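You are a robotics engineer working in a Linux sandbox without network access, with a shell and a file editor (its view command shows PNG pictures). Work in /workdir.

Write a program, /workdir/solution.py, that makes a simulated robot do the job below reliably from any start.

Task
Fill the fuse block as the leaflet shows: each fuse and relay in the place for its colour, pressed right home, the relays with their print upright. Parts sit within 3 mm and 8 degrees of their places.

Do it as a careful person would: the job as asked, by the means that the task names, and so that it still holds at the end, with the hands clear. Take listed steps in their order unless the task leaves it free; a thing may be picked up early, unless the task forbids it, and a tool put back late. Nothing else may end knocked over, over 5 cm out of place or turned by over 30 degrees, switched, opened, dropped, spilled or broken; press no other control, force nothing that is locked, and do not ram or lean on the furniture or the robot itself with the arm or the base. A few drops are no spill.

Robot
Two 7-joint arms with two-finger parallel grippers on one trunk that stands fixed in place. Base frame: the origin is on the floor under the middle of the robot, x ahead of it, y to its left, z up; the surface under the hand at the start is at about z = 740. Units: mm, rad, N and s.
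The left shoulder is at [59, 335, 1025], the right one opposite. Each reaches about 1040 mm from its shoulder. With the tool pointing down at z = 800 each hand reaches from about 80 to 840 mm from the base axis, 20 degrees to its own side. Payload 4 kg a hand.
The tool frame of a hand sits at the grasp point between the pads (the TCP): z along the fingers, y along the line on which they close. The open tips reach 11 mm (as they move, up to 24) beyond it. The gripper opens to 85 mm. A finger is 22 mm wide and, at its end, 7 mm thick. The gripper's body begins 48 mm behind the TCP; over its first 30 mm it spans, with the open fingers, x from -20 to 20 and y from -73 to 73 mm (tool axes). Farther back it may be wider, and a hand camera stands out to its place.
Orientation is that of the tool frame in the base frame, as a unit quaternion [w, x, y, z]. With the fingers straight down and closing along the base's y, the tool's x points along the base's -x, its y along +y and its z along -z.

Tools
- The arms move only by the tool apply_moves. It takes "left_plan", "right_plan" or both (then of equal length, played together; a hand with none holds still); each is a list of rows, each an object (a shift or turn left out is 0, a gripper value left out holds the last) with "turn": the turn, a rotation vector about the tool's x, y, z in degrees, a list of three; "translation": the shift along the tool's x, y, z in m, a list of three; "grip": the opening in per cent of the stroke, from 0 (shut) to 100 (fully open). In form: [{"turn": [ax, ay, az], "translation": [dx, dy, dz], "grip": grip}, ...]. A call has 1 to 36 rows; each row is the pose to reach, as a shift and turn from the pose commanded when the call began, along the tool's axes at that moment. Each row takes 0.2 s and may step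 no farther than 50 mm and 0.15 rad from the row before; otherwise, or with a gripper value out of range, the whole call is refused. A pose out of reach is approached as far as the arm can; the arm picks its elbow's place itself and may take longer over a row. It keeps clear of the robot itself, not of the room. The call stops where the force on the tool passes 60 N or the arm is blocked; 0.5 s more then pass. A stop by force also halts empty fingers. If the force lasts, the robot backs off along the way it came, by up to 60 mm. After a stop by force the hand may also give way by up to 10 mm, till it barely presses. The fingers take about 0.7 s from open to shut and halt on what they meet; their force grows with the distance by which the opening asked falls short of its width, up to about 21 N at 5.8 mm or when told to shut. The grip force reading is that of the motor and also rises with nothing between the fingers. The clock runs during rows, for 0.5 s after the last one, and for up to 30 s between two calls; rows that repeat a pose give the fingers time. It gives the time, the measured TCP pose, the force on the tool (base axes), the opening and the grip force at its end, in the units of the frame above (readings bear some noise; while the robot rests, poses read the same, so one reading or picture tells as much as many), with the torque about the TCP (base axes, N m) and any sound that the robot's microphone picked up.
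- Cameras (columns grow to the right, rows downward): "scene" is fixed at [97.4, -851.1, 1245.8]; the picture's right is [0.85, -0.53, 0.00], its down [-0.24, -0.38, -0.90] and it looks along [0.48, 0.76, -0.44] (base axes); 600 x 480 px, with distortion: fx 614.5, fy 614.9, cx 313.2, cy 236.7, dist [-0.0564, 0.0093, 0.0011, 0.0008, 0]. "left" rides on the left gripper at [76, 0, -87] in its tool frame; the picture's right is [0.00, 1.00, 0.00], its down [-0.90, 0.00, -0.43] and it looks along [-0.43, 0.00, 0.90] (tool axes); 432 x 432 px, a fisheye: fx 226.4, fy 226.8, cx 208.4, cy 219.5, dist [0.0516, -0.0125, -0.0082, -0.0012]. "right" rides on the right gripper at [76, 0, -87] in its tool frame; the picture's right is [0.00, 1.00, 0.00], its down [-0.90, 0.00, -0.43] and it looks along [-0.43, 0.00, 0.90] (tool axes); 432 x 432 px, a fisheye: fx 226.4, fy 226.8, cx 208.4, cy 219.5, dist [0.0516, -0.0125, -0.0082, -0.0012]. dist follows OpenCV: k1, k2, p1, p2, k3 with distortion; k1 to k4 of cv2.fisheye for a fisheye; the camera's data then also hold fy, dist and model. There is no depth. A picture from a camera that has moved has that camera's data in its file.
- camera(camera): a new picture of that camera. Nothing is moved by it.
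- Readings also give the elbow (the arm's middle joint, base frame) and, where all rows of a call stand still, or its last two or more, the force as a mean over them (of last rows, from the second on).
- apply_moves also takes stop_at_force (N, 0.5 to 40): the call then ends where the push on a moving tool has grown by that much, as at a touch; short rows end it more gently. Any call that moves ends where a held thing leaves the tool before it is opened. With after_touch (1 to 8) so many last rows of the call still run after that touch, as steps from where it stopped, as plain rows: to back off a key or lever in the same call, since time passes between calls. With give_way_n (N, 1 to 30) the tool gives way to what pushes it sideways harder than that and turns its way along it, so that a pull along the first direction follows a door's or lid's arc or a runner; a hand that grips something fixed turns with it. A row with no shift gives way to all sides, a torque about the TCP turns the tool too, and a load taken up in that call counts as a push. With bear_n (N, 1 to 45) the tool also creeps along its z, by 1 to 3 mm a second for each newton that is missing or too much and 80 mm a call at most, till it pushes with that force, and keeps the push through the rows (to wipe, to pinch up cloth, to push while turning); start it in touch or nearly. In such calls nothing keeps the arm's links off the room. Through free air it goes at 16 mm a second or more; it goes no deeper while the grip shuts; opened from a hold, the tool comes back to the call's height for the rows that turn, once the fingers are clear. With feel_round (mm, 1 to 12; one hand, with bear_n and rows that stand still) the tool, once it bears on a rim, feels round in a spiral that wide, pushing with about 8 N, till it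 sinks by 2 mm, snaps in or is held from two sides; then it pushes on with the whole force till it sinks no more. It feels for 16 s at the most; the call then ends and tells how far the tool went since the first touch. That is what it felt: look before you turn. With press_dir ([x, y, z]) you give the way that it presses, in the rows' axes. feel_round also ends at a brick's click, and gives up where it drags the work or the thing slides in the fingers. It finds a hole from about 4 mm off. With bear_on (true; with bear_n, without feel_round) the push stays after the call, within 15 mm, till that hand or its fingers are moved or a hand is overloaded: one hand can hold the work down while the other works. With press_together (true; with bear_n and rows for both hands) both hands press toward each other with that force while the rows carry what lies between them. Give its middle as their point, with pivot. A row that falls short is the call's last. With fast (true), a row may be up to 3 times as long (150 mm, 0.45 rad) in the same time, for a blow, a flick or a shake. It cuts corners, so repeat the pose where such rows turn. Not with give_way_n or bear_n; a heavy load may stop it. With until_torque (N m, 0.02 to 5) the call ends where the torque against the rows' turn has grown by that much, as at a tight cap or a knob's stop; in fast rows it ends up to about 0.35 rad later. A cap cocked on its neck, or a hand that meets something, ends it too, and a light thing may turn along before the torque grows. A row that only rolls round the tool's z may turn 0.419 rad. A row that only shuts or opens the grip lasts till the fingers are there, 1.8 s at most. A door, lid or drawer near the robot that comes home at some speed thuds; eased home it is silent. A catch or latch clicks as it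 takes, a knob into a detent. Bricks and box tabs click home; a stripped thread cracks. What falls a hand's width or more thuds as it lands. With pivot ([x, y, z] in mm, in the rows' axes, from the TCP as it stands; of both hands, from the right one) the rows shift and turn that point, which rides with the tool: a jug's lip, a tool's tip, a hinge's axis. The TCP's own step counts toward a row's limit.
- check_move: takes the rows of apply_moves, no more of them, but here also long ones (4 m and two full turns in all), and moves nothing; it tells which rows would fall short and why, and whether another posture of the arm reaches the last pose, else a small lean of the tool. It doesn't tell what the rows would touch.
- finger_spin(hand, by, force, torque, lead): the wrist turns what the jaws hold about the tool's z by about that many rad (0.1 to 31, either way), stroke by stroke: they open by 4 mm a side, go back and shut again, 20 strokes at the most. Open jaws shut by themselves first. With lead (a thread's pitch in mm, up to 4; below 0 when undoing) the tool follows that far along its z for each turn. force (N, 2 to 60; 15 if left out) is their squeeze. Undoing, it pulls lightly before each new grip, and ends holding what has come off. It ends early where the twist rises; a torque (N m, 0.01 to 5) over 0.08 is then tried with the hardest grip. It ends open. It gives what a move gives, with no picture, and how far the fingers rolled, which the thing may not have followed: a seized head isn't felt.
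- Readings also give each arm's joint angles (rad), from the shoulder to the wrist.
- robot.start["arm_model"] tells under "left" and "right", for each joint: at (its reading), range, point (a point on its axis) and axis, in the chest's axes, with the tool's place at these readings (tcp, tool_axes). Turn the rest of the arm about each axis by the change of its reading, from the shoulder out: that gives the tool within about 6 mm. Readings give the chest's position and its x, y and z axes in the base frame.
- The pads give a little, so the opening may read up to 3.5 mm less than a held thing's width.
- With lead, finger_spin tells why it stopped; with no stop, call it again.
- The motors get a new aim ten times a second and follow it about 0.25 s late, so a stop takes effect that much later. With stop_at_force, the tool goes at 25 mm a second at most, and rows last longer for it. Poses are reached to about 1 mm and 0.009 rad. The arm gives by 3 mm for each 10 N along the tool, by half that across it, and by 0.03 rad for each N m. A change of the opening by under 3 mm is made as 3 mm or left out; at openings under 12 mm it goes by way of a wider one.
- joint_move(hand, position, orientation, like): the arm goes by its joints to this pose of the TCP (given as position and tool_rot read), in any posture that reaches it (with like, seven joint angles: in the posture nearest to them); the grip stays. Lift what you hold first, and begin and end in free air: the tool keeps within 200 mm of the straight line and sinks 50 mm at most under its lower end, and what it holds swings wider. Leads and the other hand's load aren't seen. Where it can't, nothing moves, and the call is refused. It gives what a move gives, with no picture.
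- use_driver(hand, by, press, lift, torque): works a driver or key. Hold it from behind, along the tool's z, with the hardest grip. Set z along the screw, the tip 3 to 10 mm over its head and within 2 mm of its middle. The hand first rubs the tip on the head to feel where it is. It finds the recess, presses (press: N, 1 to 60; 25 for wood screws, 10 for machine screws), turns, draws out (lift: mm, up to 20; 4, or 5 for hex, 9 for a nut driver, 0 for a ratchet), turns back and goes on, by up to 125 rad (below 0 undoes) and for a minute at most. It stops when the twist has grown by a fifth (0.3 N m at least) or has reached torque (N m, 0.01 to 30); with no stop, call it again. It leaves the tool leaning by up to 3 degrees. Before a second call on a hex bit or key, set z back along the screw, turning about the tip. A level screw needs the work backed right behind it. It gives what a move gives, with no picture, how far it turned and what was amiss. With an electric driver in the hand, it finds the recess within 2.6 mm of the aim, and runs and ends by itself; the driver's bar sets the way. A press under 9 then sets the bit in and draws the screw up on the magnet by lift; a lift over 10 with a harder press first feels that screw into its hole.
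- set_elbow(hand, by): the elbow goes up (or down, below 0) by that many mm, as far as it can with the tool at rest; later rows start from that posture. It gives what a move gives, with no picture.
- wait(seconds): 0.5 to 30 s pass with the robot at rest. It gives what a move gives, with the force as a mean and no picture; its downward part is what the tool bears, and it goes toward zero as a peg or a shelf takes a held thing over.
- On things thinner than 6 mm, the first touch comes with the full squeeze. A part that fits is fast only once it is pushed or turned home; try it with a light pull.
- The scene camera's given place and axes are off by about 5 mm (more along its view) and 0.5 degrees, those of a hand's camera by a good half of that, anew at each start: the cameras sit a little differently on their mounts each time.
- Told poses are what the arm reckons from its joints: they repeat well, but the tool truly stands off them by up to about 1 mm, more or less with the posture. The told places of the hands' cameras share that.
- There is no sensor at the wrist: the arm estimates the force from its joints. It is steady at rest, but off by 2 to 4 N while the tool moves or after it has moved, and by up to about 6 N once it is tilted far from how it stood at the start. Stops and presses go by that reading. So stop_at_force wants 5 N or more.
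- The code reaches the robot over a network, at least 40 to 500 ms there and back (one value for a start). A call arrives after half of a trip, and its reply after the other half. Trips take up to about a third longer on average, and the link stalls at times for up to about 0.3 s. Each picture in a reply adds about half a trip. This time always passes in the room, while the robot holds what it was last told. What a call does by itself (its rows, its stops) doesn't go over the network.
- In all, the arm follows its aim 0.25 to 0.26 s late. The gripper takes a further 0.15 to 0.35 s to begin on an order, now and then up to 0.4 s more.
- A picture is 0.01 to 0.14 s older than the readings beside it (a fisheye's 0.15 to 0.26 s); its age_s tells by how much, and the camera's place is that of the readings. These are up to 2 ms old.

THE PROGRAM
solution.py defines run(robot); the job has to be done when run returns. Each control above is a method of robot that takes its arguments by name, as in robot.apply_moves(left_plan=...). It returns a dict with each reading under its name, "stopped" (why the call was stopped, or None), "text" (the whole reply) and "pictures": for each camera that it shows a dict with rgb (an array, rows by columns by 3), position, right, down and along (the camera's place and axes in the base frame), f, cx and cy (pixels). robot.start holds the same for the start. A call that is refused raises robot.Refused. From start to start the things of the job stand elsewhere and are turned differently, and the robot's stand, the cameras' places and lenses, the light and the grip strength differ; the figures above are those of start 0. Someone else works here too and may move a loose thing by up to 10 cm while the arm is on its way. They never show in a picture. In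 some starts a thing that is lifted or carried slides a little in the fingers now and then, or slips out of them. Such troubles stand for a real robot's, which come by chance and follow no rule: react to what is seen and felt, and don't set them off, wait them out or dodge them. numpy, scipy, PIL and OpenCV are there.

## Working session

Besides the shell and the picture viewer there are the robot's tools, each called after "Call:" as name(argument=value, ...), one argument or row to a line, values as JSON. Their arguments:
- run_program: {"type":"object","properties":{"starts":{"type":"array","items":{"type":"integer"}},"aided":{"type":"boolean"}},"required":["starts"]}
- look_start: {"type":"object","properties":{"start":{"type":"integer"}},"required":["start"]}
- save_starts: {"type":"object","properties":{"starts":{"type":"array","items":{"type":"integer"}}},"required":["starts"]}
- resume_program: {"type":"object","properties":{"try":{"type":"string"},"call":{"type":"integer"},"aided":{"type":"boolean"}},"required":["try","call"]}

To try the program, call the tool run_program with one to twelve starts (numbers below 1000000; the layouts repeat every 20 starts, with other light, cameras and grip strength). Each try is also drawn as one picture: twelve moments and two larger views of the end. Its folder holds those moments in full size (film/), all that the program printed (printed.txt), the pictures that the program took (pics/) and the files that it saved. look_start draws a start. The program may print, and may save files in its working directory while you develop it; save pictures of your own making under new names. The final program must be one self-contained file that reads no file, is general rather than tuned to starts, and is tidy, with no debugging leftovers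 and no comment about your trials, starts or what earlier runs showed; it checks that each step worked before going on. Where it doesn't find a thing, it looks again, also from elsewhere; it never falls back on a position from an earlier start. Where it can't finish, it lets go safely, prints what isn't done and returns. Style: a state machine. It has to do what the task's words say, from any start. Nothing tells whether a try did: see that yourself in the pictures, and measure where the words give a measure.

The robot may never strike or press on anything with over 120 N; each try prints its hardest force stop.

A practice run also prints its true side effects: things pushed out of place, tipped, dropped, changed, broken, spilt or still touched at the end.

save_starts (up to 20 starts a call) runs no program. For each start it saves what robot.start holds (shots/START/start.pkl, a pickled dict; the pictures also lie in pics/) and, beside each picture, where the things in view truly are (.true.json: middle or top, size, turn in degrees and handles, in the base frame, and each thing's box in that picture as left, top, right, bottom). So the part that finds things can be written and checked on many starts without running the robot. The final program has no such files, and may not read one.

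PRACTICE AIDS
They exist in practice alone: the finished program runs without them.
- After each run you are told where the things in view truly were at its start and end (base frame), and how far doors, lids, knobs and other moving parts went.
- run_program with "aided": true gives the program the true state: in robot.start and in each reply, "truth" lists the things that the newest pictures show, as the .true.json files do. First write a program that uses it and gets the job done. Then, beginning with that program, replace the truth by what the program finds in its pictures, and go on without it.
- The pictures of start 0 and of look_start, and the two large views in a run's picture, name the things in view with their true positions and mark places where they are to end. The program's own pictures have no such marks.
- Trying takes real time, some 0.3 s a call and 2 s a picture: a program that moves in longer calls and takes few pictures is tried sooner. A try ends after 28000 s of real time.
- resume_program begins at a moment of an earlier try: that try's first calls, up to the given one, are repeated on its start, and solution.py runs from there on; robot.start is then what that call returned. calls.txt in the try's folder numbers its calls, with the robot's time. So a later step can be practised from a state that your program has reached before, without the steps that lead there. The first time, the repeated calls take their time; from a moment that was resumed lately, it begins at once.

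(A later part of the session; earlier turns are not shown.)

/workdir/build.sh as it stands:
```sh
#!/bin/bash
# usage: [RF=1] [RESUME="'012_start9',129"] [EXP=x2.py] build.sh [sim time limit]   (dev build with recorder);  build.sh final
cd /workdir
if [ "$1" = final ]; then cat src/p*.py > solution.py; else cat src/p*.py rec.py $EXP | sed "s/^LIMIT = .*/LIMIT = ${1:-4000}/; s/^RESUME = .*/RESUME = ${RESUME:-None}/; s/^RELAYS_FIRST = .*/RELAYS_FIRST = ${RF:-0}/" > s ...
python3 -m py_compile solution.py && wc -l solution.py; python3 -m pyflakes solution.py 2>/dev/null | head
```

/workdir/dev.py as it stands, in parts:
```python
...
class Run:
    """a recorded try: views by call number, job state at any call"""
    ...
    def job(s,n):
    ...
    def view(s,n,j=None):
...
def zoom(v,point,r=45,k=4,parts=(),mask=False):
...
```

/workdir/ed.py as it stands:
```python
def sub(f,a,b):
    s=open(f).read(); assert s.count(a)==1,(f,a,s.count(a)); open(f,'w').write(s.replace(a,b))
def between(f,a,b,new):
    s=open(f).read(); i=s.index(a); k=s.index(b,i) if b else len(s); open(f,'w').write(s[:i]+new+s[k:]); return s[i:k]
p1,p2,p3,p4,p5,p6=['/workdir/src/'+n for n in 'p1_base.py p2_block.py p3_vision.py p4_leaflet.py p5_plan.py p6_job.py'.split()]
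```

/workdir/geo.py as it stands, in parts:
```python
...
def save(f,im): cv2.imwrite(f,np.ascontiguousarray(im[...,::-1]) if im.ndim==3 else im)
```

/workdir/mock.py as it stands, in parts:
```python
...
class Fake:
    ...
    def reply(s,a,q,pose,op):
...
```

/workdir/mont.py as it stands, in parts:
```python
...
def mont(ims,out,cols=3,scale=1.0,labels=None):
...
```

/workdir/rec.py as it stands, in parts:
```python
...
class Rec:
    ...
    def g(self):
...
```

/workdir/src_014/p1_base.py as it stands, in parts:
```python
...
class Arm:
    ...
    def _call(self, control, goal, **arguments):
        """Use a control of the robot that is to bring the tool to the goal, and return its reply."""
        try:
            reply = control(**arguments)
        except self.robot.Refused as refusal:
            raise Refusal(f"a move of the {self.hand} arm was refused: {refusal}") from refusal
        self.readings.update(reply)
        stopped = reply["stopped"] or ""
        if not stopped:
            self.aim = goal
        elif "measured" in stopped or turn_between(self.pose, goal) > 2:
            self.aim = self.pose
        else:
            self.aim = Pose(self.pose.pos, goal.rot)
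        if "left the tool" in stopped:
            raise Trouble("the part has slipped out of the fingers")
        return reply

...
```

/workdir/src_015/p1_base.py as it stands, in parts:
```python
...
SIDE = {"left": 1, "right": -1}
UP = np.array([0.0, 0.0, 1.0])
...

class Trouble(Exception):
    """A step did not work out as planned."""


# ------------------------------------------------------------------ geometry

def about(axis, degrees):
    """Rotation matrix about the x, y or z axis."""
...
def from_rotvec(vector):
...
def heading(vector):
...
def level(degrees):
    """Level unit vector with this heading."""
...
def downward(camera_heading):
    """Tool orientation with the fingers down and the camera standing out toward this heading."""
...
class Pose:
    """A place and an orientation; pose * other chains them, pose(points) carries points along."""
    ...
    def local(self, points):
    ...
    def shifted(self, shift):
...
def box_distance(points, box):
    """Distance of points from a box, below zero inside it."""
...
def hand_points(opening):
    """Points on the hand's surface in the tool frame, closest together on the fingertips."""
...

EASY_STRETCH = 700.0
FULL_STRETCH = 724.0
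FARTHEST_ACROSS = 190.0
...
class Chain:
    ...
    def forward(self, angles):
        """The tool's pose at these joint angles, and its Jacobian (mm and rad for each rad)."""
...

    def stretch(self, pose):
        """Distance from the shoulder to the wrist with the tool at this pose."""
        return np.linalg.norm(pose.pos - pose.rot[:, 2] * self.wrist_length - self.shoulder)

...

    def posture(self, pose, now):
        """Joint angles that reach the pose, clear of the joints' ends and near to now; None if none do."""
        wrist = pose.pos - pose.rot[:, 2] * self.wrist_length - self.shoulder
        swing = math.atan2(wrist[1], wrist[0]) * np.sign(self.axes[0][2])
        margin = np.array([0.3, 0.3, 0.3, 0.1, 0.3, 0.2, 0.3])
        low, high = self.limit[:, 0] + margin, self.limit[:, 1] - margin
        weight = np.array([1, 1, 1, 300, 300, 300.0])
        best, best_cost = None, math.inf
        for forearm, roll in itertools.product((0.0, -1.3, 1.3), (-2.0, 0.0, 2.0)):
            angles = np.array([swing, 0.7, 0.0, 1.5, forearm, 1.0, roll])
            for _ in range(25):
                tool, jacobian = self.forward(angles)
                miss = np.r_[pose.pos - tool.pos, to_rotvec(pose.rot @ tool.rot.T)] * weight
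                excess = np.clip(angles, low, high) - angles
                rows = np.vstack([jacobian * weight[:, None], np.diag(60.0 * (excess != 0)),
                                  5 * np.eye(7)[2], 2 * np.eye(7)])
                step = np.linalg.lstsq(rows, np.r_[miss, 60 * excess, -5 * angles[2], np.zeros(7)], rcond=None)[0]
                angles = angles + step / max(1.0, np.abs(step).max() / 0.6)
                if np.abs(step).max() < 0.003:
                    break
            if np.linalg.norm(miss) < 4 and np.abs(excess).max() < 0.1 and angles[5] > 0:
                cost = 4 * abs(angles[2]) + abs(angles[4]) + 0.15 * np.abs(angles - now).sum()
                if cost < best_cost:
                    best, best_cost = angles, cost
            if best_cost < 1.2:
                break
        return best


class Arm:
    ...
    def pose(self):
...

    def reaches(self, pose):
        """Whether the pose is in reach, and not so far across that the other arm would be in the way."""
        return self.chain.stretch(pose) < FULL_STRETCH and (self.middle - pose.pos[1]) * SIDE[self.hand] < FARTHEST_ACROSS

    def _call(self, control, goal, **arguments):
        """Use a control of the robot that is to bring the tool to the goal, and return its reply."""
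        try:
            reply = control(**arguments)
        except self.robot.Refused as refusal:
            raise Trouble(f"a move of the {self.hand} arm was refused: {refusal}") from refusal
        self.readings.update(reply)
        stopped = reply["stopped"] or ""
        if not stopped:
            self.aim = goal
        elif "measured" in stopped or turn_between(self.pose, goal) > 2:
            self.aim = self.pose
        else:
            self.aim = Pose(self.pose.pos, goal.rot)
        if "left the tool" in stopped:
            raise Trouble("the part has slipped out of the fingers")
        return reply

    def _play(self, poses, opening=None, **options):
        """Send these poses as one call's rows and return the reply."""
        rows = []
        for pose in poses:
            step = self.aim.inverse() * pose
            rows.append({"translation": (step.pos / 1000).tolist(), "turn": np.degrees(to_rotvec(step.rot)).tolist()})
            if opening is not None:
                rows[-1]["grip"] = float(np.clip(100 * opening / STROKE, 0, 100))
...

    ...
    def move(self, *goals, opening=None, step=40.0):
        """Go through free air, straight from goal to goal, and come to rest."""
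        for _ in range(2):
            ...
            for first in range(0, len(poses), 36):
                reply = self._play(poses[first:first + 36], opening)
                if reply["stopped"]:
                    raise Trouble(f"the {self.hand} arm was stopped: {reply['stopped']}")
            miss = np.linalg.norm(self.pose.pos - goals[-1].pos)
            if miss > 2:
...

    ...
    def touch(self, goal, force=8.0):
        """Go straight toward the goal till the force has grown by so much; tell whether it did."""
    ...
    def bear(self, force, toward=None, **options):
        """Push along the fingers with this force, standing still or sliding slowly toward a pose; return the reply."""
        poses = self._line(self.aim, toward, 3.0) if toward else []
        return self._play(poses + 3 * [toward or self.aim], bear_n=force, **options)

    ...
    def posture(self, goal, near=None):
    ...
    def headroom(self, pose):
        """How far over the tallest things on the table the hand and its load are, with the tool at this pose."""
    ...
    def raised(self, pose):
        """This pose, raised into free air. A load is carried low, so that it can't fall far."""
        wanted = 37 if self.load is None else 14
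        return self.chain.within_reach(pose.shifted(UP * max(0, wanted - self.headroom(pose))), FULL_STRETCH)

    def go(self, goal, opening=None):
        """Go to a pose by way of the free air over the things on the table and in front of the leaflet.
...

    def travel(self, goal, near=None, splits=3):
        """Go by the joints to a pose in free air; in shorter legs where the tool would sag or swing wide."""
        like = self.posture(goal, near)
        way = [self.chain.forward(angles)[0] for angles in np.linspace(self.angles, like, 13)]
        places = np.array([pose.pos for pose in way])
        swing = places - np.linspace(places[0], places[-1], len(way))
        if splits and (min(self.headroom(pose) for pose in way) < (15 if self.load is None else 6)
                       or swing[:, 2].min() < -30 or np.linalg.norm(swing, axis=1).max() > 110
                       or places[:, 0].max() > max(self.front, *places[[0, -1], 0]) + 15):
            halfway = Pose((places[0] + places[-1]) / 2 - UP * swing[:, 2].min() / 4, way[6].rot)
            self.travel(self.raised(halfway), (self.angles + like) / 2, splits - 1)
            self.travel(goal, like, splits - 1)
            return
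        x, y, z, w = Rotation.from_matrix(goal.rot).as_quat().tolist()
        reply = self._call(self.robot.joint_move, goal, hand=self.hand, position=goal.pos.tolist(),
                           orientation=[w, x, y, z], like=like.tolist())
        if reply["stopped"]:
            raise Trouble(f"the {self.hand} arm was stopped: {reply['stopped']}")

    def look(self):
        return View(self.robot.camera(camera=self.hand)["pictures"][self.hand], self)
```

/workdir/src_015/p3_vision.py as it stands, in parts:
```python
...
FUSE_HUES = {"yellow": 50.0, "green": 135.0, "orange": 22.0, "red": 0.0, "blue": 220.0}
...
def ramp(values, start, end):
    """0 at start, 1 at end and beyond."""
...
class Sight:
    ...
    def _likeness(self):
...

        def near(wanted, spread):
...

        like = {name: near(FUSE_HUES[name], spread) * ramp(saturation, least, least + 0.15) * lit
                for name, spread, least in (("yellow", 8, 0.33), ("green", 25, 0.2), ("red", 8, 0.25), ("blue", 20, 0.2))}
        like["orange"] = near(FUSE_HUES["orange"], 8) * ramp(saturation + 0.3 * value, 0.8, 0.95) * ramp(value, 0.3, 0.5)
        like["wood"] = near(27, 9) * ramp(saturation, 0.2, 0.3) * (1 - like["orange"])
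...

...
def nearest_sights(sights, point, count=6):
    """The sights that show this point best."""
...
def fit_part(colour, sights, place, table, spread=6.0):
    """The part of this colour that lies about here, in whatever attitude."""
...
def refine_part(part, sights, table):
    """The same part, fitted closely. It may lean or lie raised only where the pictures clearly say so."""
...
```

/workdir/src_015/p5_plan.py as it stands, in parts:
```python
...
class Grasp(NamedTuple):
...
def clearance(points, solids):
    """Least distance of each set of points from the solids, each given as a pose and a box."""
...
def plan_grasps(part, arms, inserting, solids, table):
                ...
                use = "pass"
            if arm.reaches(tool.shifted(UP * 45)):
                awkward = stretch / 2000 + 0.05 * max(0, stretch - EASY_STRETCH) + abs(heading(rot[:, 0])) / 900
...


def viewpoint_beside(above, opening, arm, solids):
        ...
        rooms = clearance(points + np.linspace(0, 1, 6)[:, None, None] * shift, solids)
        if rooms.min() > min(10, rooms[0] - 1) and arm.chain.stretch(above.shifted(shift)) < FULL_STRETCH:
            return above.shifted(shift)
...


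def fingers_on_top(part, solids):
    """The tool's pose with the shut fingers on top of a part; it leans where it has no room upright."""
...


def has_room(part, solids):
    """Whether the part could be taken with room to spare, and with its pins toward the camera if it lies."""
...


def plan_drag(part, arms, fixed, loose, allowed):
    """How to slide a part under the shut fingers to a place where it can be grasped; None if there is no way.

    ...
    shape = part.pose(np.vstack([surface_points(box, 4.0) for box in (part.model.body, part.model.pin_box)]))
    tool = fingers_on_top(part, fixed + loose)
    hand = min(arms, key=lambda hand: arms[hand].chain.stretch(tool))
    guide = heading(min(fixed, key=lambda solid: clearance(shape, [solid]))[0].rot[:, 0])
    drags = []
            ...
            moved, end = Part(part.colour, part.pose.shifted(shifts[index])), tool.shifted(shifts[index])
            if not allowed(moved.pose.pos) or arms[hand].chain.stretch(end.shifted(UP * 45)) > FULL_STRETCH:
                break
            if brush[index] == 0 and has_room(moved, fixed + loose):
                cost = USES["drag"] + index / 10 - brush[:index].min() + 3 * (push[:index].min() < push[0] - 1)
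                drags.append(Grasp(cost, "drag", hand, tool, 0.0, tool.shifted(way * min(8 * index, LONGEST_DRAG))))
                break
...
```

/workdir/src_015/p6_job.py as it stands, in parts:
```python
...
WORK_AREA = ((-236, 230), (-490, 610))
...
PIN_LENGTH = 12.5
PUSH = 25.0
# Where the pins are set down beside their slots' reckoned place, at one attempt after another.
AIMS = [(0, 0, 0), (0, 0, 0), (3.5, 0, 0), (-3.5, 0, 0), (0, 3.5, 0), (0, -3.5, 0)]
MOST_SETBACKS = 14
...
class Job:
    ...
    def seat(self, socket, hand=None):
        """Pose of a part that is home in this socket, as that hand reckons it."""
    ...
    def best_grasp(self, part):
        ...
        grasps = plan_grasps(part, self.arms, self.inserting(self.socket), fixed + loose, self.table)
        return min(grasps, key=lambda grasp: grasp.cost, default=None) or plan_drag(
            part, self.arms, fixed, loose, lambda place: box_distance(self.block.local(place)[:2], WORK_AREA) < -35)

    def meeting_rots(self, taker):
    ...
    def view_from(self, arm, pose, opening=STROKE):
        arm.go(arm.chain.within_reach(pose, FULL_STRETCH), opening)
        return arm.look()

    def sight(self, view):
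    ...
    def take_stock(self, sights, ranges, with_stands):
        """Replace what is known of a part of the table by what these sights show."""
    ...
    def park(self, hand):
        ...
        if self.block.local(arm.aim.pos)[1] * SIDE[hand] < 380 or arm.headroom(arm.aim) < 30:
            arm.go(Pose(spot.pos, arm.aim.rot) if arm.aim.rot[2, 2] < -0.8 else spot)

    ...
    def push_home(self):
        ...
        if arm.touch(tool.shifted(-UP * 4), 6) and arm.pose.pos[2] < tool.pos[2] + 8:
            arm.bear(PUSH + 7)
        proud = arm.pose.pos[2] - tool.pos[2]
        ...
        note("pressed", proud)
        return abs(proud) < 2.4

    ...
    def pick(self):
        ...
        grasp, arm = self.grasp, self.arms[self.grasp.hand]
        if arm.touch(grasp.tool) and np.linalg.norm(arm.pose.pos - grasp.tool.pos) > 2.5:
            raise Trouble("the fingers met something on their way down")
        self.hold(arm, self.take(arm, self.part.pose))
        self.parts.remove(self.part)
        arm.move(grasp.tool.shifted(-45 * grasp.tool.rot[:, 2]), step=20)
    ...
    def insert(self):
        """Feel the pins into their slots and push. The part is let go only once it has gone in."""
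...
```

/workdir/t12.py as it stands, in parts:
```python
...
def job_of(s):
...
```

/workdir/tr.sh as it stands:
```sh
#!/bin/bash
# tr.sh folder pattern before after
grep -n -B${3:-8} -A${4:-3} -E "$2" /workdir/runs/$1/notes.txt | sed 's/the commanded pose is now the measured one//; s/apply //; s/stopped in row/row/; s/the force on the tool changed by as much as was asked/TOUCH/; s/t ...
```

```bash
cd /workdir
cat > /tmp/e.py <<'E'
import sys; sys.path.insert(0,'/workdir')
from ed import *
# ---- reach
sub(p1,'''class Trouble(Exception):
    """A step did not work out as planned."""
''','''class Trouble(Exception):
    """A step did not work out as planned."""


class Refusal(Trouble):
    """The robot would not make a move."""
''')
sub(p1,'''EASY_STRETCH = 700.0
''','''LEAST_STRETCH = 256.0
EASY_STRETCH = 700.0
''')
between(p1,'    def stretch(self, pose):','    def posture(self, pose, now):','''    def wrist(self, pose):
        """The way from the shoulder to the wrist with the tool at this pose."""
        return pose.pos - pose.rot[:, 2] * self.wrist_length - self.shoulder

    def stretch(self, pose):
        return np.linalg.norm(self.wrist(pose))

    def spans(self, pose):
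        """Whether the pose is neither too near for the elbow nor too far."""
        return LEAST_STRETCH < self.stretch(pose) < FULL_STRETCH

    def within_reach(self, pose):
        """This pose, shifted level toward or away from the shoulder as far as is needed to reach it."""
        way = level(heading(self.wrist(pose))) * (1 if self.stretch(pose) < EASY_STRETCH else -1)
        return next(filter(self.spans, (pose.shifted(way * far) for far in range(0, 400, 5))), pose)

''')
sub(p1,'''        wrist = pose.pos - pose.rot[:, 2] * self.wrist_length - self.shoulder
        swing = math.atan2(wrist[1], wrist[0]) * np.sign(self.axes[0][2])
''','''        swing = math.radians(heading(self.wrist(pose))) * np.sign(self.axes[0][2])
''')
between(p1,'    def reaches(self, pose):','    def _call(','''    def reaches(self, pose):
        """Whether the pose and the air over it are in reach, and not so far across that the other arm is in the way."""
        return (self.chain.spans(pose) and self.chain.spans(pose.shifted(UP * 45))
                and (self.middle - pose.pos[1]) * SIDE[self.hand] < FARTHEST_ACROSS)

''')
sub(p1,'raise Trouble(f"a move of the','raise Refusal(f"a move of the')
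sub(p1,'max(0, wanted - self.headroom(pose))), FULL_STRETCH)','max(0, wanted - self.headroom(pose))))')
sub(p6,'within_reach(pose, FULL_STRETCH), opening)','within_reach(pose), opening)')
between(p1,'    def travel(self, goal','    def look(self):','''    def travel(self, goal, near=None, splits=3):
        """Go by the joints to a pose in free air; in shorter legs where the tool would sag or swing wide."""
        like = self.posture(goal, near)
        way = [self.chain.forward(angles)[0] for angles in np.linspace(self.angles, like, 13)]
        places = np.array([pose.pos for pose in way])
        swing = places - np.linspace(places[0], places[-1], len(way))
        direct = (min(self.headroom(pose) for pose in way) > (15 if self.load is None else 6)
                  and swing[:, 2].min() > -30 and np.linalg.norm(swing, axis=1).max() < 110
                  and places[:, 0].max() < max(self.front, *places[[0, -1], 0]) + 15)
        if direct or not splits:
            x, y, z, w = Rotation.from_matrix(goal.rot).as_quat().tolist()
            try:
                self._unhindered(self._call(self.robot.joint_move, goal, hand=self.hand, position=goal.pos.tolist(),
                                            orientation=[w, x, y, z], like=like.tolist()))
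                return
            except Refusal:
                if not splits:
                    raise
        halfway = Pose((places[0] + places[-1]) / 2 - UP * swing[:, 2].min() / 4, way[6].rot)
        self.travel(self.raised(halfway), (self.angles + like) / 2, splits - 1)
        self.travel(goal, like, splits - 1)

''')
sub(p1,'''                reply = self._play(poses[first:first + 36], opening)
                if reply["stopped"]:
                    raise Trouble(f"the {self.hand} arm was stopped: {reply['stopped']}")
''','''                self._unhindered(self._play(poses[first:first + 36], opening))
''')
sub(p1,'''    def _play(self, poses''','''    def _unhindered(self, reply):
        if reply["stopped"]:
            raise Trouble(f"the {self.hand} arm was stopped: {reply['stopped']}")

    def _play(self, poses''')
sub(p5,'if arm.reaches(tool.shifted(UP * 45)):','if arm.reaches(tool):')
sub(p5,'arm.chain.stretch(above.shifted(shift)) < FULL_STRETCH:','arm.chain.spans(above.shifted(shift)):')
between(p5,'def fingers_on_top','def has_room','''def fingers_on_top(part, arms, solids):
    """An arm and its tool's pose with the shut fingers on top of a part; it leans where it can't stand upright."""
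    top = part.pose.pos + UP * (part.size @ np.abs(part.pose.rot[2]) / 2)
    leans = [np.zeros(3)] + [0.35 * level(way) for way in range(0, 360, 45)]
    options, costs = [], []
    for lean, turn in itertools.product(leans, range(0, 360, 90)):
        rot = from_rotvec(lean) @ downward(heading(part.pins) + turn)
        points = hand_points(0) @ rot.T
        contact = points[points[:, 2] < points[:, 2].min() + 1].mean(0)
        for off in [np.zeros(3)] + [4 * level(way) for way in range(0, 360, 90)]:
            tool = Pose(top + off - contact, rot)
            arm = min(arms.values(), key=lambda arm: (not arm.reaches(tool), arm.chain.stretch(tool)))
            options.append((arm, tool))
            costs.append(100 * (not arm.reaches(tool)) + 3 * lean.any() + 0.8 * off.any() + abs(heading(rot[:, 0])) / 400)
    rooms = clearance(np.array([tool(hand_points(0)) for _, tool in options]), solids)
    return options[np.argmin(costs - np.minimum(rooms, 5) + 10 * (rooms < 1))]


''')
sub(p5,'''    tool = fingers_on_top(part, fixed + loose)
    hand = min(arms, key=lambda hand: arms[hand].chain.stretch(tool))
''','''    arm, tool = fingers_on_top(part, arms, fixed + loose)
''')
sub(p5,'''            if not allowed(moved.pose.pos) or arms[hand].chain.stretch(end.shifted(UP * 45)) > FULL_STRETCH:
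                break
            if brush[index] == 0 and has_room(moved, fixed + loose):
''','''            if not arm.reaches(end):
                break
            if brush[index] == 0 and is_handy(moved.pose.pos) and has_room(moved, fixed + loose):
''')
sub(p5,'drags.append(Grasp(cost, "drag", hand, tool','drags.append(Grasp(cost, "drag", arm.hand, tool')
sub(p5,'def plan_drag(part, arms, fixed, loose, allowed):','def plan_drag(part, arms, fixed, loose, is_handy):')
sub(p6,'''        return min(grasps, key=lambda grasp: grasp.cost, default=None) or plan_drag(
            part, self.arms, fixed, loose, lambda place: box_distance(self.block.local(place)[:2], WORK_AREA) < -35)
''','''        return (min(grasps, key=lambda grasp: grasp.cost, default=None)
                or plan_drag(part, self.arms, fixed, loose, self.is_handy))

    def is_handy(self, place):
        """Whether this place is well within the work area, and well within an arm's reach."""
        tools = [Pose(place + UP * 20 + 15 * level(way), downward(0)) for way in range(0, 360, 90)]
        return (box_distance(self.block.local(place)[:2], WORK_AREA) < -35
                and any(all(map(arm.reaches, tools)) for arm in self.arms.values()))
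''')
sub(p6,'''            arm.go(Pose(spot.pos, arm.aim.rot) if arm.aim.rot[2, 2] < -0.8 else spot)''',
'''            arm.go(arm.chain.within_reach(Pose(spot.pos, arm.aim.rot) if arm.aim.rot[2, 2] < -0.85 else spot))''')
sub(p6,'''        if arm.touch(grasp.tool) and np.linalg.norm(arm.pose.pos - grasp.tool.pos) > 2.5:
            raise Trouble("the fingers met something on their way down")
''','''        arm.touch(grasp.tool)
        if np.linalg.norm(arm.pose.pos - grasp.tool.pos) > 2.5:
            raise Trouble("the fingers didn't get down beside the part")
''')
# ---- pushing
sub(p6,'''PUSH = 25.0
''','''PUSH = 25.0
FIRM_PUSH = 36.0
''')
sub(p1,'''        return self._play(poses + 3 * [toward or self.aim], bear_n=force, **options)''','''        return self._play(poses + ([toward] * 2 if toward else [self.aim] * 7), bear_n=force, **options)''')
sub(p6,'arm.bear(PUSH + 7)','arm.bear(FIRM_PUSH)')
sub(p6,'return abs(proud) < 2.4','return abs(proud) < 3')
# ---- colours
sub(p3,'''        like = {name: near(FUSE_HUES[name], spread) * ramp(saturation, least, least + 0.15) * lit
                for name, spread, least in (("yellow", 8, 0.33), ("green", 25, 0.2), ("red", 8, 0.25), ("blue", 20, 0.2))}
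''','''        # Glare makes colours pale but bright, and overexposure turns yellow greenish.
        vivid = saturation * np.maximum(value, 1)
        like = {name: near(FUSE_HUES[name], spread) * ramp(vivid, least, least + 0.15) * lit
                for name, spread, least in (("green", 25, 0.2), ("red", 8, 0.25), ("blue", 20, 0.2))}
        like["yellow"] = ramp(hue, 37, 42) * ramp(hue, 78, 70) * ramp(vivid, 0.33, 0.48) * lit
''')
E
python3 /tmp/e.py && ./build.sh 2600 && cat t12.py | head -30
```

```text
1881 solution.py
from dev import *
C=pickle.load(open('calib.pkl','rb'))
class R: pass
def job_of(s):
    r=R(); r.start=pickle.load(open(f'shots/{s}/start.pkl','rb')); j=Job(r)
    P,st,sh=pickle.load(open(f'v/world{s}.pkl','rb'))
    j.block=Pose(*C[s]['left'][:2]); j.sheet=Pose(*sh); j.stands=[(STANDS[k],Pose(p,r)) for k,p,r in st]; j.parts=[Part(c,Pose(p,r),sc) for c,p,r,sc in P]
    j.todo=list(zip([2, 8, 0, 10, 3, 7, 4, 9, 1, 11, 6, 12, 5, 13],[c for c in ('yellow','green','orange','red','blue','grey','white') for _ in (0,1)]))
    return j
if __name__=='__main__':
  for s in map(int,sys.argv[1:]):
    j=job_of(s); out=[]; t0=time.time()
    while j.todo:
        n=j.choose()
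        if n!=j.approach: out.append('NONE '+j.todo[0][1]); j.todo.pop(0); continue
        g=j.grasp; base=USES[g.use]
        out.append(f"{j.part.colour[0]}:{g.use[0]}{g.hand[0]}"+(f'{g.cost-base:.1f}' if g.cost-base>1.2 else '')+(f'{(g.toward.pos-g.tool.pos)[:2].round()}' if g.use=='drag' else ''))
        if g.use=='drag': j.part.pose=j.part.pose.shifted(g.toward.pos-g.tool.pos); continue
        j.parts.remove(j.part); j.todo.remove((j.socket,j.part.colour)); j.filled[j.socket]=j.part.colour
    print(s,round(time.time()-t0),' '.join(out),flush=True)
```

```bash
cd /workdir && cat > t36.py <<'E'
"""survey evaluation on recorded runs: python3 t36.py 015_start9 ..."""
from dev import *
def trueparts(t):
    c=np.array(t['centre'],float); out=[]
    for flip in ([0] if t['tilt']<80 or t['tilt']==87 else [0,180]):
        pins=-(about('z',t['yaw']+flip)@about('y',-t['tilt']))[:,2]
        out.append((c-pins*(6.2 if 'fuse' in t['name'] else 5.9),pins))
    return out
import dev
_fp=find_parts
def fp(*a):
    global FOUND; FOUND=_fp(*a); return FOUND
dev.find_parts=fp
def evaluate(f,k=0):
    r=Run(f); st=[(n,name) for name,n,_ in r.states]
    i=[i for i,(n,name) in enumerate(st) if name=='survey'][k]
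    a,b=st[i][0],st[i+1][0]; j=r.job(a+1); t0=time.time()
    V=[r.view(n,j) for n in r.files if a<n<=b]; T={}
    for v in V:
        for t in v.truth or []:
            if t['name'].split()[-1] in('fuse','relay') and all(np.linalg.norm(np.array(t['centre'])-j.seat(s).pos)>12 for s in j.filled): T[t['name'],tuple(t['centre'])]=t
    j.parts=[]; j.take_stock([j.sight(v) for v in V],WORK_AREA,True); out=[]; good=[]
    for t in T.values():
        c=[(np.linalg.norm(q-p.pose.pos),np.degrees(np.arccos(np.clip(pins@p.pins,-1,1))),p) for p in j.parts if t['name'].startswith(p.colour) for q,pins in trueparts(t)]
        d,ang,p=min(c,key=lambda x:x[0]) if c else (99,0,None)
        if d>15: out.append(f"MISS {t['name']} {t['centre']}")
        else:
            good.append(p)
            if d>3.5 or ang>10 or p.score<1.15: out.append(f"{p} d{d:.1f} a{ang:.0f} s{p.score:.2f} t{t['tilt']}")
    false=[p for p in FOUND if all(np.linalg.norm(p.pose.pos-g.pose.pos)>12 for g in good)]
    w=max(false,key=lambda p:p.score,default=None)
    print(f,len(T),f'{time.time()-t0:.0f}s fits',len(FOUND),'stands',len(j.stands),'mean',round(np.mean([p.score for p in good]),2),'false',w and (str(w),round(w.score,2)),'|',' | '.join(out),flush=True)
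if __name__=='__main__':
    for f in sys.argv[1:]: evaluate(*[int(x) if x.isdigit() else x for x in f.split(':')])
E
export OMP_NUM_THREADS=1 OPENBLAS_NUM_THREADS=1
(python3 t36.py 015_start{1,5,9,10,11,13,15,16} 015_start9:1 > /tmp/a.txt 2>&1 &  python3 t36.py 014_start{0,2,3,4,6,7,8,19} 012_start9 > /tmp/b.txt 2>&1; wait); cat /tmp/a.txt /tmp/b.txt | cut -c1-330
```

```text
015_start1 14 39s fits 14 stands 4 mean 1.82 false None | grey relay d7.7 a83 s1.16 t90
015_start5 14 32s fits 14 stands 4 mean 1.95 false None | yellow fuse d12.7 a174 s2.13 t87
015_start9 14 42s fits 14 stands 4 mean 1.61 false None | grey relay d8.1 a92 s1.19 t90
015_start10 14 55s fits 14 stands 4 mean 1.65 false None | red fuse d0.6 a0 s1.05 t0 | white relay d6.4 a83 s1.45 t90 | grey relay d2.6 a41 s1.30 t90
015_start11 14 58s fits 15 stands 4 mean 1.78 false ('green fuse', np.float64(0.58)) | green fuse d2.0 a0 s1.07 t0
015_start13 14 56s fits 14 stands 4 mean 1.91 false None | 
015_start15 14 48s fits 14 stands 4 mean 1.99 false None | white relay d9.0 a87 s1.43 t90
015_start16 14 47s fits 14 stands 4 mean 1.91 false None | 
015_start9 13 36s fits 13 stands 4 mean 1.68 false None | grey relay d8.2 a91 s1.28 t90
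014_start0 14 39s fits 14 stands 4 mean 1.78 false None | green fuse d6.6 a76 s1.69 t87 | white relay d8.4 a94 s1.36 t90
014_start2 14 37s fits 15 stands 4 mean 1.72 false ('green fuse', np.float64(0.63)) | green fuse d1.3 a0 s1.02 t0 | grey relay d2.8 a14 s1.37 t90
014_start3 14 40s fits 14 stands 4 mean 1.92 false None | grey relay d7.0 a96 s1.38 t90
014_start4 14 54s fits 14 stands 4 mean 1.86 false None | red fuse d7.8 a77 s2.13 t87
014_start6 14 55s fits 14 stands 4 mean 1.9 false None | red fuse d4.5 a49 s2.15 t96
014_start7 14 56s fits 14 stands 4 mean 1.77 false None | red fuse d1.2 a0 s1.08 t0
014_start8 14 47s fits 14 stands 4 mean 1.94 false None | 
014_start19 14 49s fits 14 stands 4 mean 1.85 false None | 
012_start9 14 58s fits 18 stands 4 mean 1.74 false ('grey relay', np.float64(0.97)) | grey relay d8.4 a89 s1.06 t90
```

```bash
cd /workdir && cat > t37.py <<'E'
from t36 import *
ims=[];labs=[]
for f,col in (('015_start5','yellow'),('014_start0','green'),('014_start4','red'),('014_start6','red')):
    r=Run(f); st=[(n,name) for name,n,_ in r.states]
    i=[i for i,(n,name) in enumerate(st) if name=='survey'][0]
    a,b=st[i][0],st[i+1][0]; j=r.job(a+1)
    V=[r.view(n,j) for n in r.files if a<n<=b]; T={}
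    for v in V:
        for t in v.truth or []:
            if t['name']==col+' fuse': T[tuple(t['centre'])]=t
    S=[j.sight(v) for v in V]; j.todo=[(0,col),(1,col)]; j.parts=[]; j.take_stock(S,WORK_AREA,False)
    for t in T.values():
        c=[(np.linalg.norm(q-p.pose.pos),np.degrees(np.arccos(np.clip(pins@p.pins,-1,1))),p) for p in j.parts for q,pins in trueparts(t)]
        d,ang,p=min(c,key=lambda x:x[0])
        if ang>10:
            print(f,t,p.pose.pos,p.pins,p.score)
            for s in nearest_sights(S,p.pose.pos)[:3]: ims.append(zoom(s.view,p.pose.pos,40,3,[(p.model,p.pose)])); labs.append(f)
mont(ims,'v/t.png',6,1,labs)
E
export OMP_NUM_THREADS=1 OPENBLAS_NUM_THREADS=1; python3 t37.py
```

```text
015_start5 {'name': 'yellow fuse', 'centre': [408.0, 170.0, 744.0], 'size': [9.0, 29.0, 34.0], 'yaw': -15.0, 'tilt': 87, 'foot_top_z': [738.0, 749.0]} [414.43 168.93 744.65] [-0.97  0.25 -0.05] 2.126330148026059
014_start0 {'name': 'green fuse', 'centre': [550.0, 46.0, 747.0], 'size': [9.0, 29.0, 34.0], 'yaw': 12.0, 'tilt': 87, 'foot_top_z': [738.0, 755.0]} [547.84  40.1  744.55] [ 0.03  1.   -0.05] 1.6883403717420475
014_start4 {'name': 'red fuse', 'centre': [551.0, 50.0, 747.0], 'size': [9.0, 29.0, 34.0], 'yaw': 140.0, 'tilt': 87, 'foot_top_z': [738.0, 755.0]} [556.49  53.32 744.65] [-0.8  -0.6  -0.05] 2.1284017367744066
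014_start6 {'name': 'red fuse', 'centre': [477.0, 153.0, 748.0], 'size': [9.0, 29.0, 34.0], 'yaw': 90.0, 'tilt': 96, 'foot_top_z': [740.0, 756.0]} [480.84 156.79 747.04] [-0.75 -0.65  0.12] 2.1503681707004167
```

View /workdir/v/t.png

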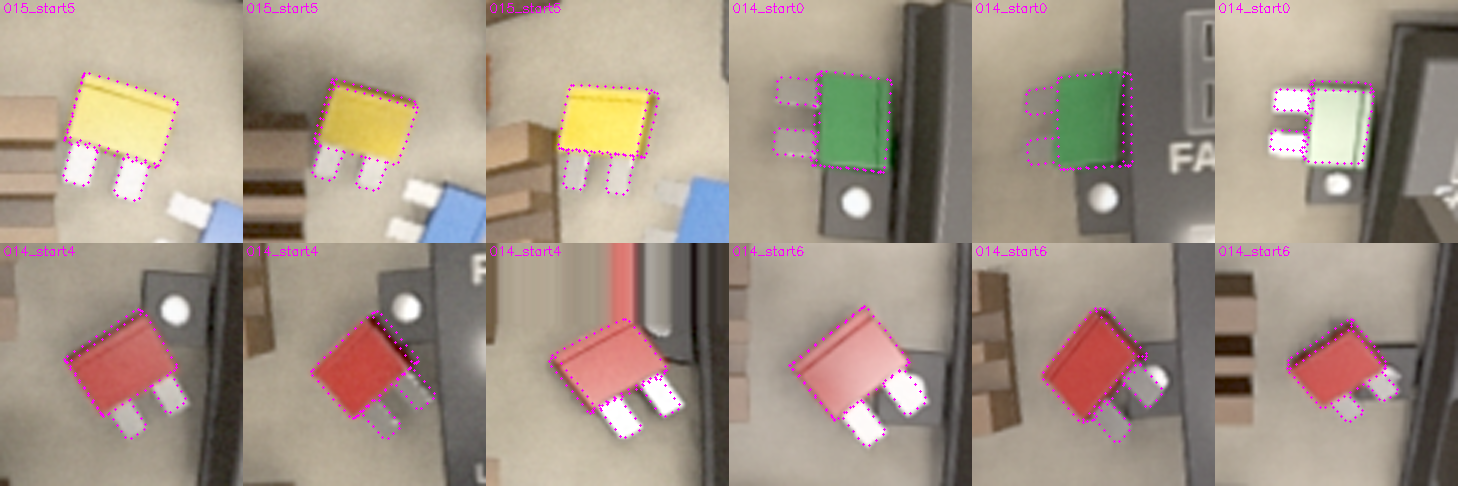

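```bash
cd /workdir && export OMP_NUM_THREADS=1 OPENBLAS_NUM_THREADS=1; (python3 t12.py 0 1 2 3 4 5 6 7 8 9 > /tmp/a.txt 2>&1 &  python3 t12.py 1{0..9} > /tmp/b.txt 2>&1; wait); cat /tmp/a.txt /tmp/b.txt | cut -c1-230; (python3 mock.py 0 1 2 3 5 6 7 8 9 > /tmp/a.txt 2>&1 &  python3 mock.py 1{0..9} > /tmp/b.txt 2>&1; wait); cat /tmp/a.txt /tmp/b.txt | cut -c1-230
```

```text
Still running in the background as job /tmp/bash_jobs.1000/ff5b7f47c2d3 (pid 5689).
```

```bash
cat /tmp/bash_jobs.1000/ff5b7f47c2d3/stdout; echo ---; cat /tmp/a.txt /tmp/b.txt | cut -c1-230; ps aux | grep python3 | head
```

```text
---
0 6 y:il y:pl g:il g:pl2.3 o:il o:pl r:pl r:pl b:pl b:dl1.5[-0. 96.] b:dl[-8. 14.] b:pl g:sr g:dr[-0. 80.] g:sr w:sr w:dr[16.  1.] w:pr
1 4 y:pl y:pl1.3 g:pl g:pl o:il o:pl r:pl r:dl[ -8. -14.] r:pl b:pl b:pl g:pr g:dr[ -0. -32.] g:pr w:pr w:pr
2 5 y:pl y:pl g:il g:pl o:il o:dl[-14.   8.] o:pl r:il r:pl b:il b:pl g:ir g:dr[-28. -48.] g:pr w:pr w:pr
3 5 y:pl y:pl g:il g:pl o:pl o:dl1.3[ 0. 96.] o:pl r:pl r:dl[30. 65.] r:pl b:pl b:pl g:pr g:pr w:sr w:dr[-15. -19.] w:pr
10 4 y:il y:pl g:pl g:pl1.9 o:pl o:dl[-14.  -8.] o:pl r:il r:pl3.3 b:il b:pl g:sr g:sr w:ir w:dr[  1. -16.] w:pr
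11 5 y:pl y:pl g:il g:pl o:il o:pl r:pl r:dl2.4[ 0. 96.] r:dl[ 0. 48.] r:pl b:pl b:dl[ 0. 32.] b:pl g:pr g:dr[ -6. -31.] g:pr w:pr w:dr[ 10. -13.] w:pr
12 6 y:pl y:pr g:pl g:dl[-21.  12.] g:pl1.3 o:il o:pl r:pl1.5 r:dl1.5[-20.  35.] r:pl b:pl b:pl2.1 g:ir g:sr w:sr w:dr[-5. 32.] w:sr
13 5 y:sl y:pl g:sl g:sl1.4 o:il o:pl2.3 r:sl r:dl[-20. -35.] r:pl b:pl b:pl g:pr g:pr1.6 w:dr[ 0. 32.] w:pr w:dr[ 0. 80.] w:pr
14 5 y:pl y:dl[ 28. -16.] y:pl g:il g:dl3.0[-96.  -0.] g:dl[ -8. -14.] g:pl o:il o:pl r:pl r:dl[21. 12.] r:pl b:dl[-0. 24.] b:pl b:dl[24.  0.] b:pl g:pr g:pr1.3 w:pr w:pr
15 5 y:pl y:dl[ 36. -62.] y:pl g:pl1.5 g:dl[-0. 56.] g:pl o:pl o:pl r:sl r:dl[-16.  -0.] r:pl b:pl b:pl g:pr g:pr w:pr w:dr[15. 28.] w:pr
16 1 y:pl y:pl g:pl g:il o:il o:il r:pl r:pl b:pl b:pl g:sr g:sr w:ir w:pr1.6
17 3 y:pl y:pl g:pl g:il o:il o:pl r:il r:sl2.9 b:pl b:pl g:pr g:dr2.1[ 8. 14.] g:pr w:sr w:dr[24. -1.] w:pr
18 4 y:pr y:pl g:il g:pl o:pl o:dl4.4[ 0. 96.] o:dl[ 0. 16.] o:pl r:pl r:pr b:pl b:dl[ 0. 72.] b:pl g:sr g:dr[-14.   8.] g:sr w:sr w:pr
19 4 y:pr y:dl2.1[ 0. 96.] y:dl[ 0. 72.] y:pl g:pl g:pl o:sl o:pl r:il r:dl[-32.   0.] r:pl b:il b:pl g:ir g:pr w:ir w:pr
agent     5712  0.0  0.0   4320  2624 ?        S    10:16   0:00 grep python3
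```

```bash
kill -- -$(cat /tmp/bash_jobs.1000/ff5b7f47c2d3/pid); cd /workdir; for s in 1 5 10 11 13 16; do echo $s $(grep -E "^(pick|drag) " runs/015_start$s/notes.txt | awk '{print substr($4,1,1)":"$0}' | sed -E 's/^(.):.* (pass|insert|shift|drag) (l|r).*/\1:\2\3/'); done; ls -la v/world1.pkl v/world11.pkl
```

```text
1 y:passl y:passl g:passl g:passl g:passr g:passr o:insertl o:passl r:passl r:dragl r:passl b:passl b:passl g:passr g:dragr g:passr w:passr w:passr
5 y:passl y:dragl y:passl g:passl g:passl o:passl o:passl r:passl r:passl b:passl b:passl g:passr g:passr w:insertr w:passr w:insertr
10 y:insertl y:passl g:passl g:passl o:passl o:dragl o:passl r:insertl r:passl b:insertl b:passl g:shiftr g:passl g:shiftr g:passl w:insertr w:dragr w:passr
11 y:passl y:passl g:insertl g:passl o:insertl o:passl r:passl r:dragl r:dragl r:passl r:passl b:passl b:dragl b:passl g:passr g:dragr g:passr w:passr w:dragr w:passr
13 y:passr y:passr y:passl g:shiftl g:passr g:passl o:insertl o:passl r:shiftl r:passr r:dragl r:passl b:passl b:passl g:passr g:passr w:dragr w:passr w:dragr w:passr
16 y:passl y:passl g:insertl g:passl o:insertl o:insertl r:passl r:passl b:passl b:passl b:passl b:passl g:shiftr g:passl g:passl g:shiftr g:passl w:insertr w:passr
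-rw-r--r-- 1 agent agent 3452 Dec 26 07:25 v/world1.pkl
-rw-r--r-- 1 agent agent 3452 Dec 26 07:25 v/world11.pkl
```

```bash
cd /workdir && export OMP_NUM_THREADS=1 OPENBLAS_NUM_THREADS=1; sed -i 's/    while j.todo:/    for a in j.arms.values(): a.middle=j.block.pos[1]\n    while j.todo and len(out)<30:/' t12.py; timeout 300 python3 t12.py 4 5 6 7 8 9 15 | cut -c1-400; python3 - <<'E'
from t12 import *
j=job_of(4)
for p in j.parts: print(p,j.block.local(p.pose.pos),p.pins,round(p.score,2))
for m,p in j.stands: print(m.body[0,1],j.block.local(p.pos),heading(p.rot[:,0]))
print(j.block.pos,j.block.local(j.sheet.pos))
E
```

```text
4 10 y:pr y:pl g:pl g:dl4.9[-0. 96.] g:dl[-0. 56.] g:pl o:il o:pl r:pl r:dl[ 0. 24.] r:dl[-76. -44.] r:dl[-8. 14.] r:dl[-14.   8.] r:dl[ 0. 16.] r:dl[-8. 14.] r:dl[-14.   8.] r:dl[-8. 14.] r:dl[ 0. 16.] r:dl[ 0. 16.] r:dl[ 0. 16.] r:dl[-8. 14.] r:dl[-16.   0.] r:dl[-8. 14.] r:dl[ 0. 16.] r:dl[ 0. 16.] r:dl[ 0. 16.] r:dl[ 0. 16.] r:dl[ 0. 16.] r:dl[ 0. 16.] r:dl[ 0. 16.]
5 2 y:pl y:dl[16. -0.] y:pl g:pl g:dl[20. 35.] g:pl o:pl o:pl r:pl r:pl b:pl b:pl1.6 g:pr g:pr w:ir w:pr
6 3 y:il y:pl g:pl g:dl[ 0. 32.] g:pl o:il o:pl r:pl r:pl1.4 b:pl b:dl[ 0. 96.] b:pl g:ir g:sr1.3 w:pr w:dr[-12. -21.] w:pr
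7 2 y:sl y:pl g:pl g:pl o:pr o:dl[-0. 88.] o:pl r:il r:pl b:il b:pl1.3 g:ir g:pr w:pr w:dr[-28.  92.] w:pr
8 2 y:pl y:pr g:pl g:il o:pl o:dl[-28.  16.] o:pl r:pl r:pl b:pl b:pl g:sr g:dr[32.  1.] g:sr w:ir w:sr1.7
9 1 y:pr y:pl g:il g:sl o:il o:il r:sl r:pl b:sl b:pl g:pr g:pr w:ir w:pr
15 4 y:pl y:dl[ 36. -62.] y:pl g:pl1.5 g:dl[-0. 56.] g:pl o:pl o:pl r:sl r:dl[-16.  -0.] r:pl b:pl b:pl g:pr g:pr w:pr w:dr[15. 28.] w:pr
blue fuse [ 25.   444.78 -29.97] [ 0.99  0.08 -0.06] 2.26
red fuse [-22.96 172.94 -28.19] [-0.81 -0.58 -0.05] 2.25
green fuse [-173.03  366.19  -29.94] [-0.56  0.83 -0.03] 2.12
orange fuse [-174.68  199.6   -29.84] [-0.18 -0.98 -0.03] 2.1
green fuse [-35.16 266.   -29.69] [-0.21 -0.97 -0.07] 2.1
red fuse [-30.21 303.83 -29.8 ] [-0.98 -0.15 -0.09] 2.1
yellow fuse [-145.4    63.01  -29.72] [ 0.96 -0.27 -0.07] 2.09
yellow fuse [-179.25  269.67  -29.97] [ 0.52 -0.85 -0.07] 2.06
blue fuse [-132.87  295.83  -29.73] [ 0.12  0.99 -0.07] 1.71
grey relay [ 157.65 -292.33  -19.99] [-0.97 -0.23 -0.02] 1.62
orange fuse [ 10.24 300.03  -2.53] [-0.02 -0.01 -1.  ] 1.44
white relay [-127.48 -184.88  -19.99] [-0.84  0.55  0.02] 1.43
white relay [ -21.41 -377.67  -20.17] [-0.99  0.13 -0.  ] 1.32
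grey relay [-132.59 -303.19  -20.06] [ 0.02 -1.   -0.04] 1.3
92.0 [-89.83 299.86 -34.  ] 89.94825737895904
62.0 [  97.29 -290.65  -34.  ] 59.08167576016371
62.0 [ -86.88 -284.92  -34.  ] 90.09199637855569
92.0 [ 10.29 300.41 -34.  ] 90.04995040950229
[ 579.02 -120.16  774.  ] [107.35  58.93 -34.  ]
```

```bash
cd /workdir && cat > t38.py <<'E'
from dev import *
ims=[];labs=[];cnt=0;T=0
for f in sys.argv[2:]:
    R=Run(f)
    for k,(name,n,snap) in enumerate(R.states[:-1]):
        if name=='approach':
            end=R.states[k+1][1]; cams=[m for m in range(n+1,end+1) if R.log[m][0]=='camera']
            if len(cams)!=2: continue
            j=R.job(n+1); S=[j.sight(R.view(m,j)) for m in cams]; p=j.part
            a=refine_part(p,S,j.table); t0=time.time(); b=fit_part(p.colour,S,p.pose.pos,j.table,9); T+=time.time()-t0; cnt+=1
            ang=np.degrees(np.arccos(np.clip(a.pins@b.pins,-1,1))); d=np.linalg.norm(a.pose.pos-b.pose.pos)
            if ang>8 or d>2.5:
                print(f,n,p,f'known {p.score:.2f} refined {a.score:.2f} full {b.score:.2f} ang {ang:.0f} d {d:.1f}',flush=True)
                for q in (a,b): ims.append(zoom(S[1].view,q.pose.pos,50,2,[(q.model,q.pose)])); labs.append(f'{f[-2:]} {n} {q.score:.2f}')
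print(cnt,T/cnt)
if ims: mont(ims[:36],f'v/t{sys.argv[1]}.png',6,1,labs[:36])
E
export OMP_NUM_THREADS=1 OPENBLAS_NUM_THREADS=1
(timeout 560 python3 t38.py a 015_start{1,5,10,11} > /tmp/a.txt 2>&1 &  timeout 560 python3 t38.py b 015_start{13,16} 014_start{0,2,3,4,6,7,8,19} > /tmp/b.txt 2>&1; wait); cat /tmp/a.txt /tmp/b.txt | cut -c1-330
```

```text
015_start10 312 red fuse known 1.38 refined 1.29 full 1.28 ang 0 d 8.7
72 1.857216242286894
014_start0 381 green fuse known 2.53 refined 0.21 full 2.58 ang 4 d 13.9
014_start3 331 green fuse known 1.23 refined 1.36 full 1.32 ang 0 d 9.7
140 2.263954276697976
```

```bash
cd /workdir && python3 - <<'E'
from dev import *
from PIL import Image
a=np.array(Image.open('v/ta.png')); b=np.array(Image.open('v/tb.png'))
w=max(a.shape[1],b.shape[1]); pad=lambda x:np.pad(x,((0,0),(0,w-x.shape[1]),(0,0)))
Image.fromarray(np.vstack([pad(a),pad(b)])).save('v/t.png')
E
./tr.sh 015_start10 "approach t.* n312" 0 14 200 | sed 's/ q \[[^]]*\]//'; ./tr.sh 014_start3 "approach t.* n331" 0 14 200 | sed 's/ q \[[^]]*\]//'
```

```text
371:approach t533.3 n312 red s4 at [589.  267.1 771.5] pins [ -0.  -0. -10.] sc 1.38 insert left cost 0.3 op 20.0 h 1
372-   [313] r 16 t 537.4 p [449.7, -480.0, 883.5] F [-0.7, 0.6, -0.2] op 18.4 
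373-   [314] joint l 0 t 540.0 p [534.1, 265.1, 860.2] F [-1.2, 1.1, -2.2] op 38.1 
374-   [315] l 2 t 541.5 p [533.8, 265.8, 849.4] F [-0.1, 0.8, 0.2] op 20.0 
375-   [316] camera left
376-   [317] l 3 t 542.9 p [588.7, 267.1, 841.0] F [-0.7, 0.4, 2.3] op 20.0 
377-   [318] camera left
378-   [319] l 2 t 544.3 p [589.8, 266.6, 831.0] F [0.1, -0.1, 3.4] op 20.0 
379-pick t544.3 n319 red s4 at [589.8 266.4 771.7] pins [  0.   0. -10.] sc 1.24 insert left cost 0.3 op 20.0 h -0
380-   [320] l 10 stop_at_force t 546.8 p [590.1, 266.6, 790.9] F [0.6, 0.1, 3.9] op 20.0 
381-   [321] l 1 t 548.2 p [590.1, 266.6, 791.2] F [0.5, 0.0, 4.0] op 8.9 
382-   [322] l 4 t 549.6 p [589.5, 266.8, 836.5] F [0.9, 1.1, 0.0] op 8.9 
383-insert t549.6 n322 red s4 at [589.8 266.4 771.7] pins [  0.   0. -10.] sc 1.24 held [-0.3  0.  19.2] [ 0. -0. 57.]
384-   [323] l 12 t 552.6 p [551.3, -75.1, 842.3] F [0.2, 0.7, 1.1] op 8.9 
385-   [324] l 3 t 553.7 p [551.1, -75.1, 820.7] F [0.1, 1.5, 2.4] op 8.9 
391:approach t717.8 n331 green s0 at [566.6 209.6 772.3] pins [  0.   0. -10.] sc 1.23 insert left cost 0.3 op 20.0 h 5
392-   [332] r 16 t 722.1 p [397.3, -480.2, 899.7] F [-0.3, 2.1, 0.0] op 17.1 
393-   [333] joint l 0 t 726.3 p [511.9, 204.7, 900.7] F [0.3, -0.2, -0.1] op 38.1 
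394-   [334] l 3 t 727.6 p [511.9, 205.1, 849.3] F [-0.5, -1.1, 0.4] op 19.9 
395-   [335] camera left
396-   [336] l 3 t 729.4 p [566.5, 209.7, 842.3] F [-1.5, -1.8, -0.4] op 19.9 
397-   [337] camera left
398-pick t729.4 n337 green s0 at [566.6 209.5 771.2] pins [ -0.   0. -10.] sc 1.23 insert left cost 0.3 op 20.0 h 6
399-   [338] l 2 t 731.2 p [566.2, 210.0, 835.8] F [-1.1, -1.1, 0.1] op 19.9 
400-   [339] l 12 stop_at_force t 734.3 p [566.3, 209.0, 790.8] F [-0.1, 0.2, 1.1] op 19.9 
401-   [340] l 1 t 735.8 p [566.4, 209.0, 791.3] F [-0.2, 0.2, 1.6] op 8.8 
402-   [341] l 4 t 737.3 p [566.9, 209.3, 836.3] F [0.0, -0.1, -0.8] op 8.8 
403-insert t737.3 n341 green s0 at [566.6 209.5 771.2] pins [ -0.   0. -10.] sc 1.23 held [ 0.3 -0.  19.6] [-0.  0. 57.]
404-   [342] l 8 t 739.7 p [500.3, 47.4, 847.5] F [-0.9, 0.5, 1.8] op 8.8 
405-   [343] camera left
```

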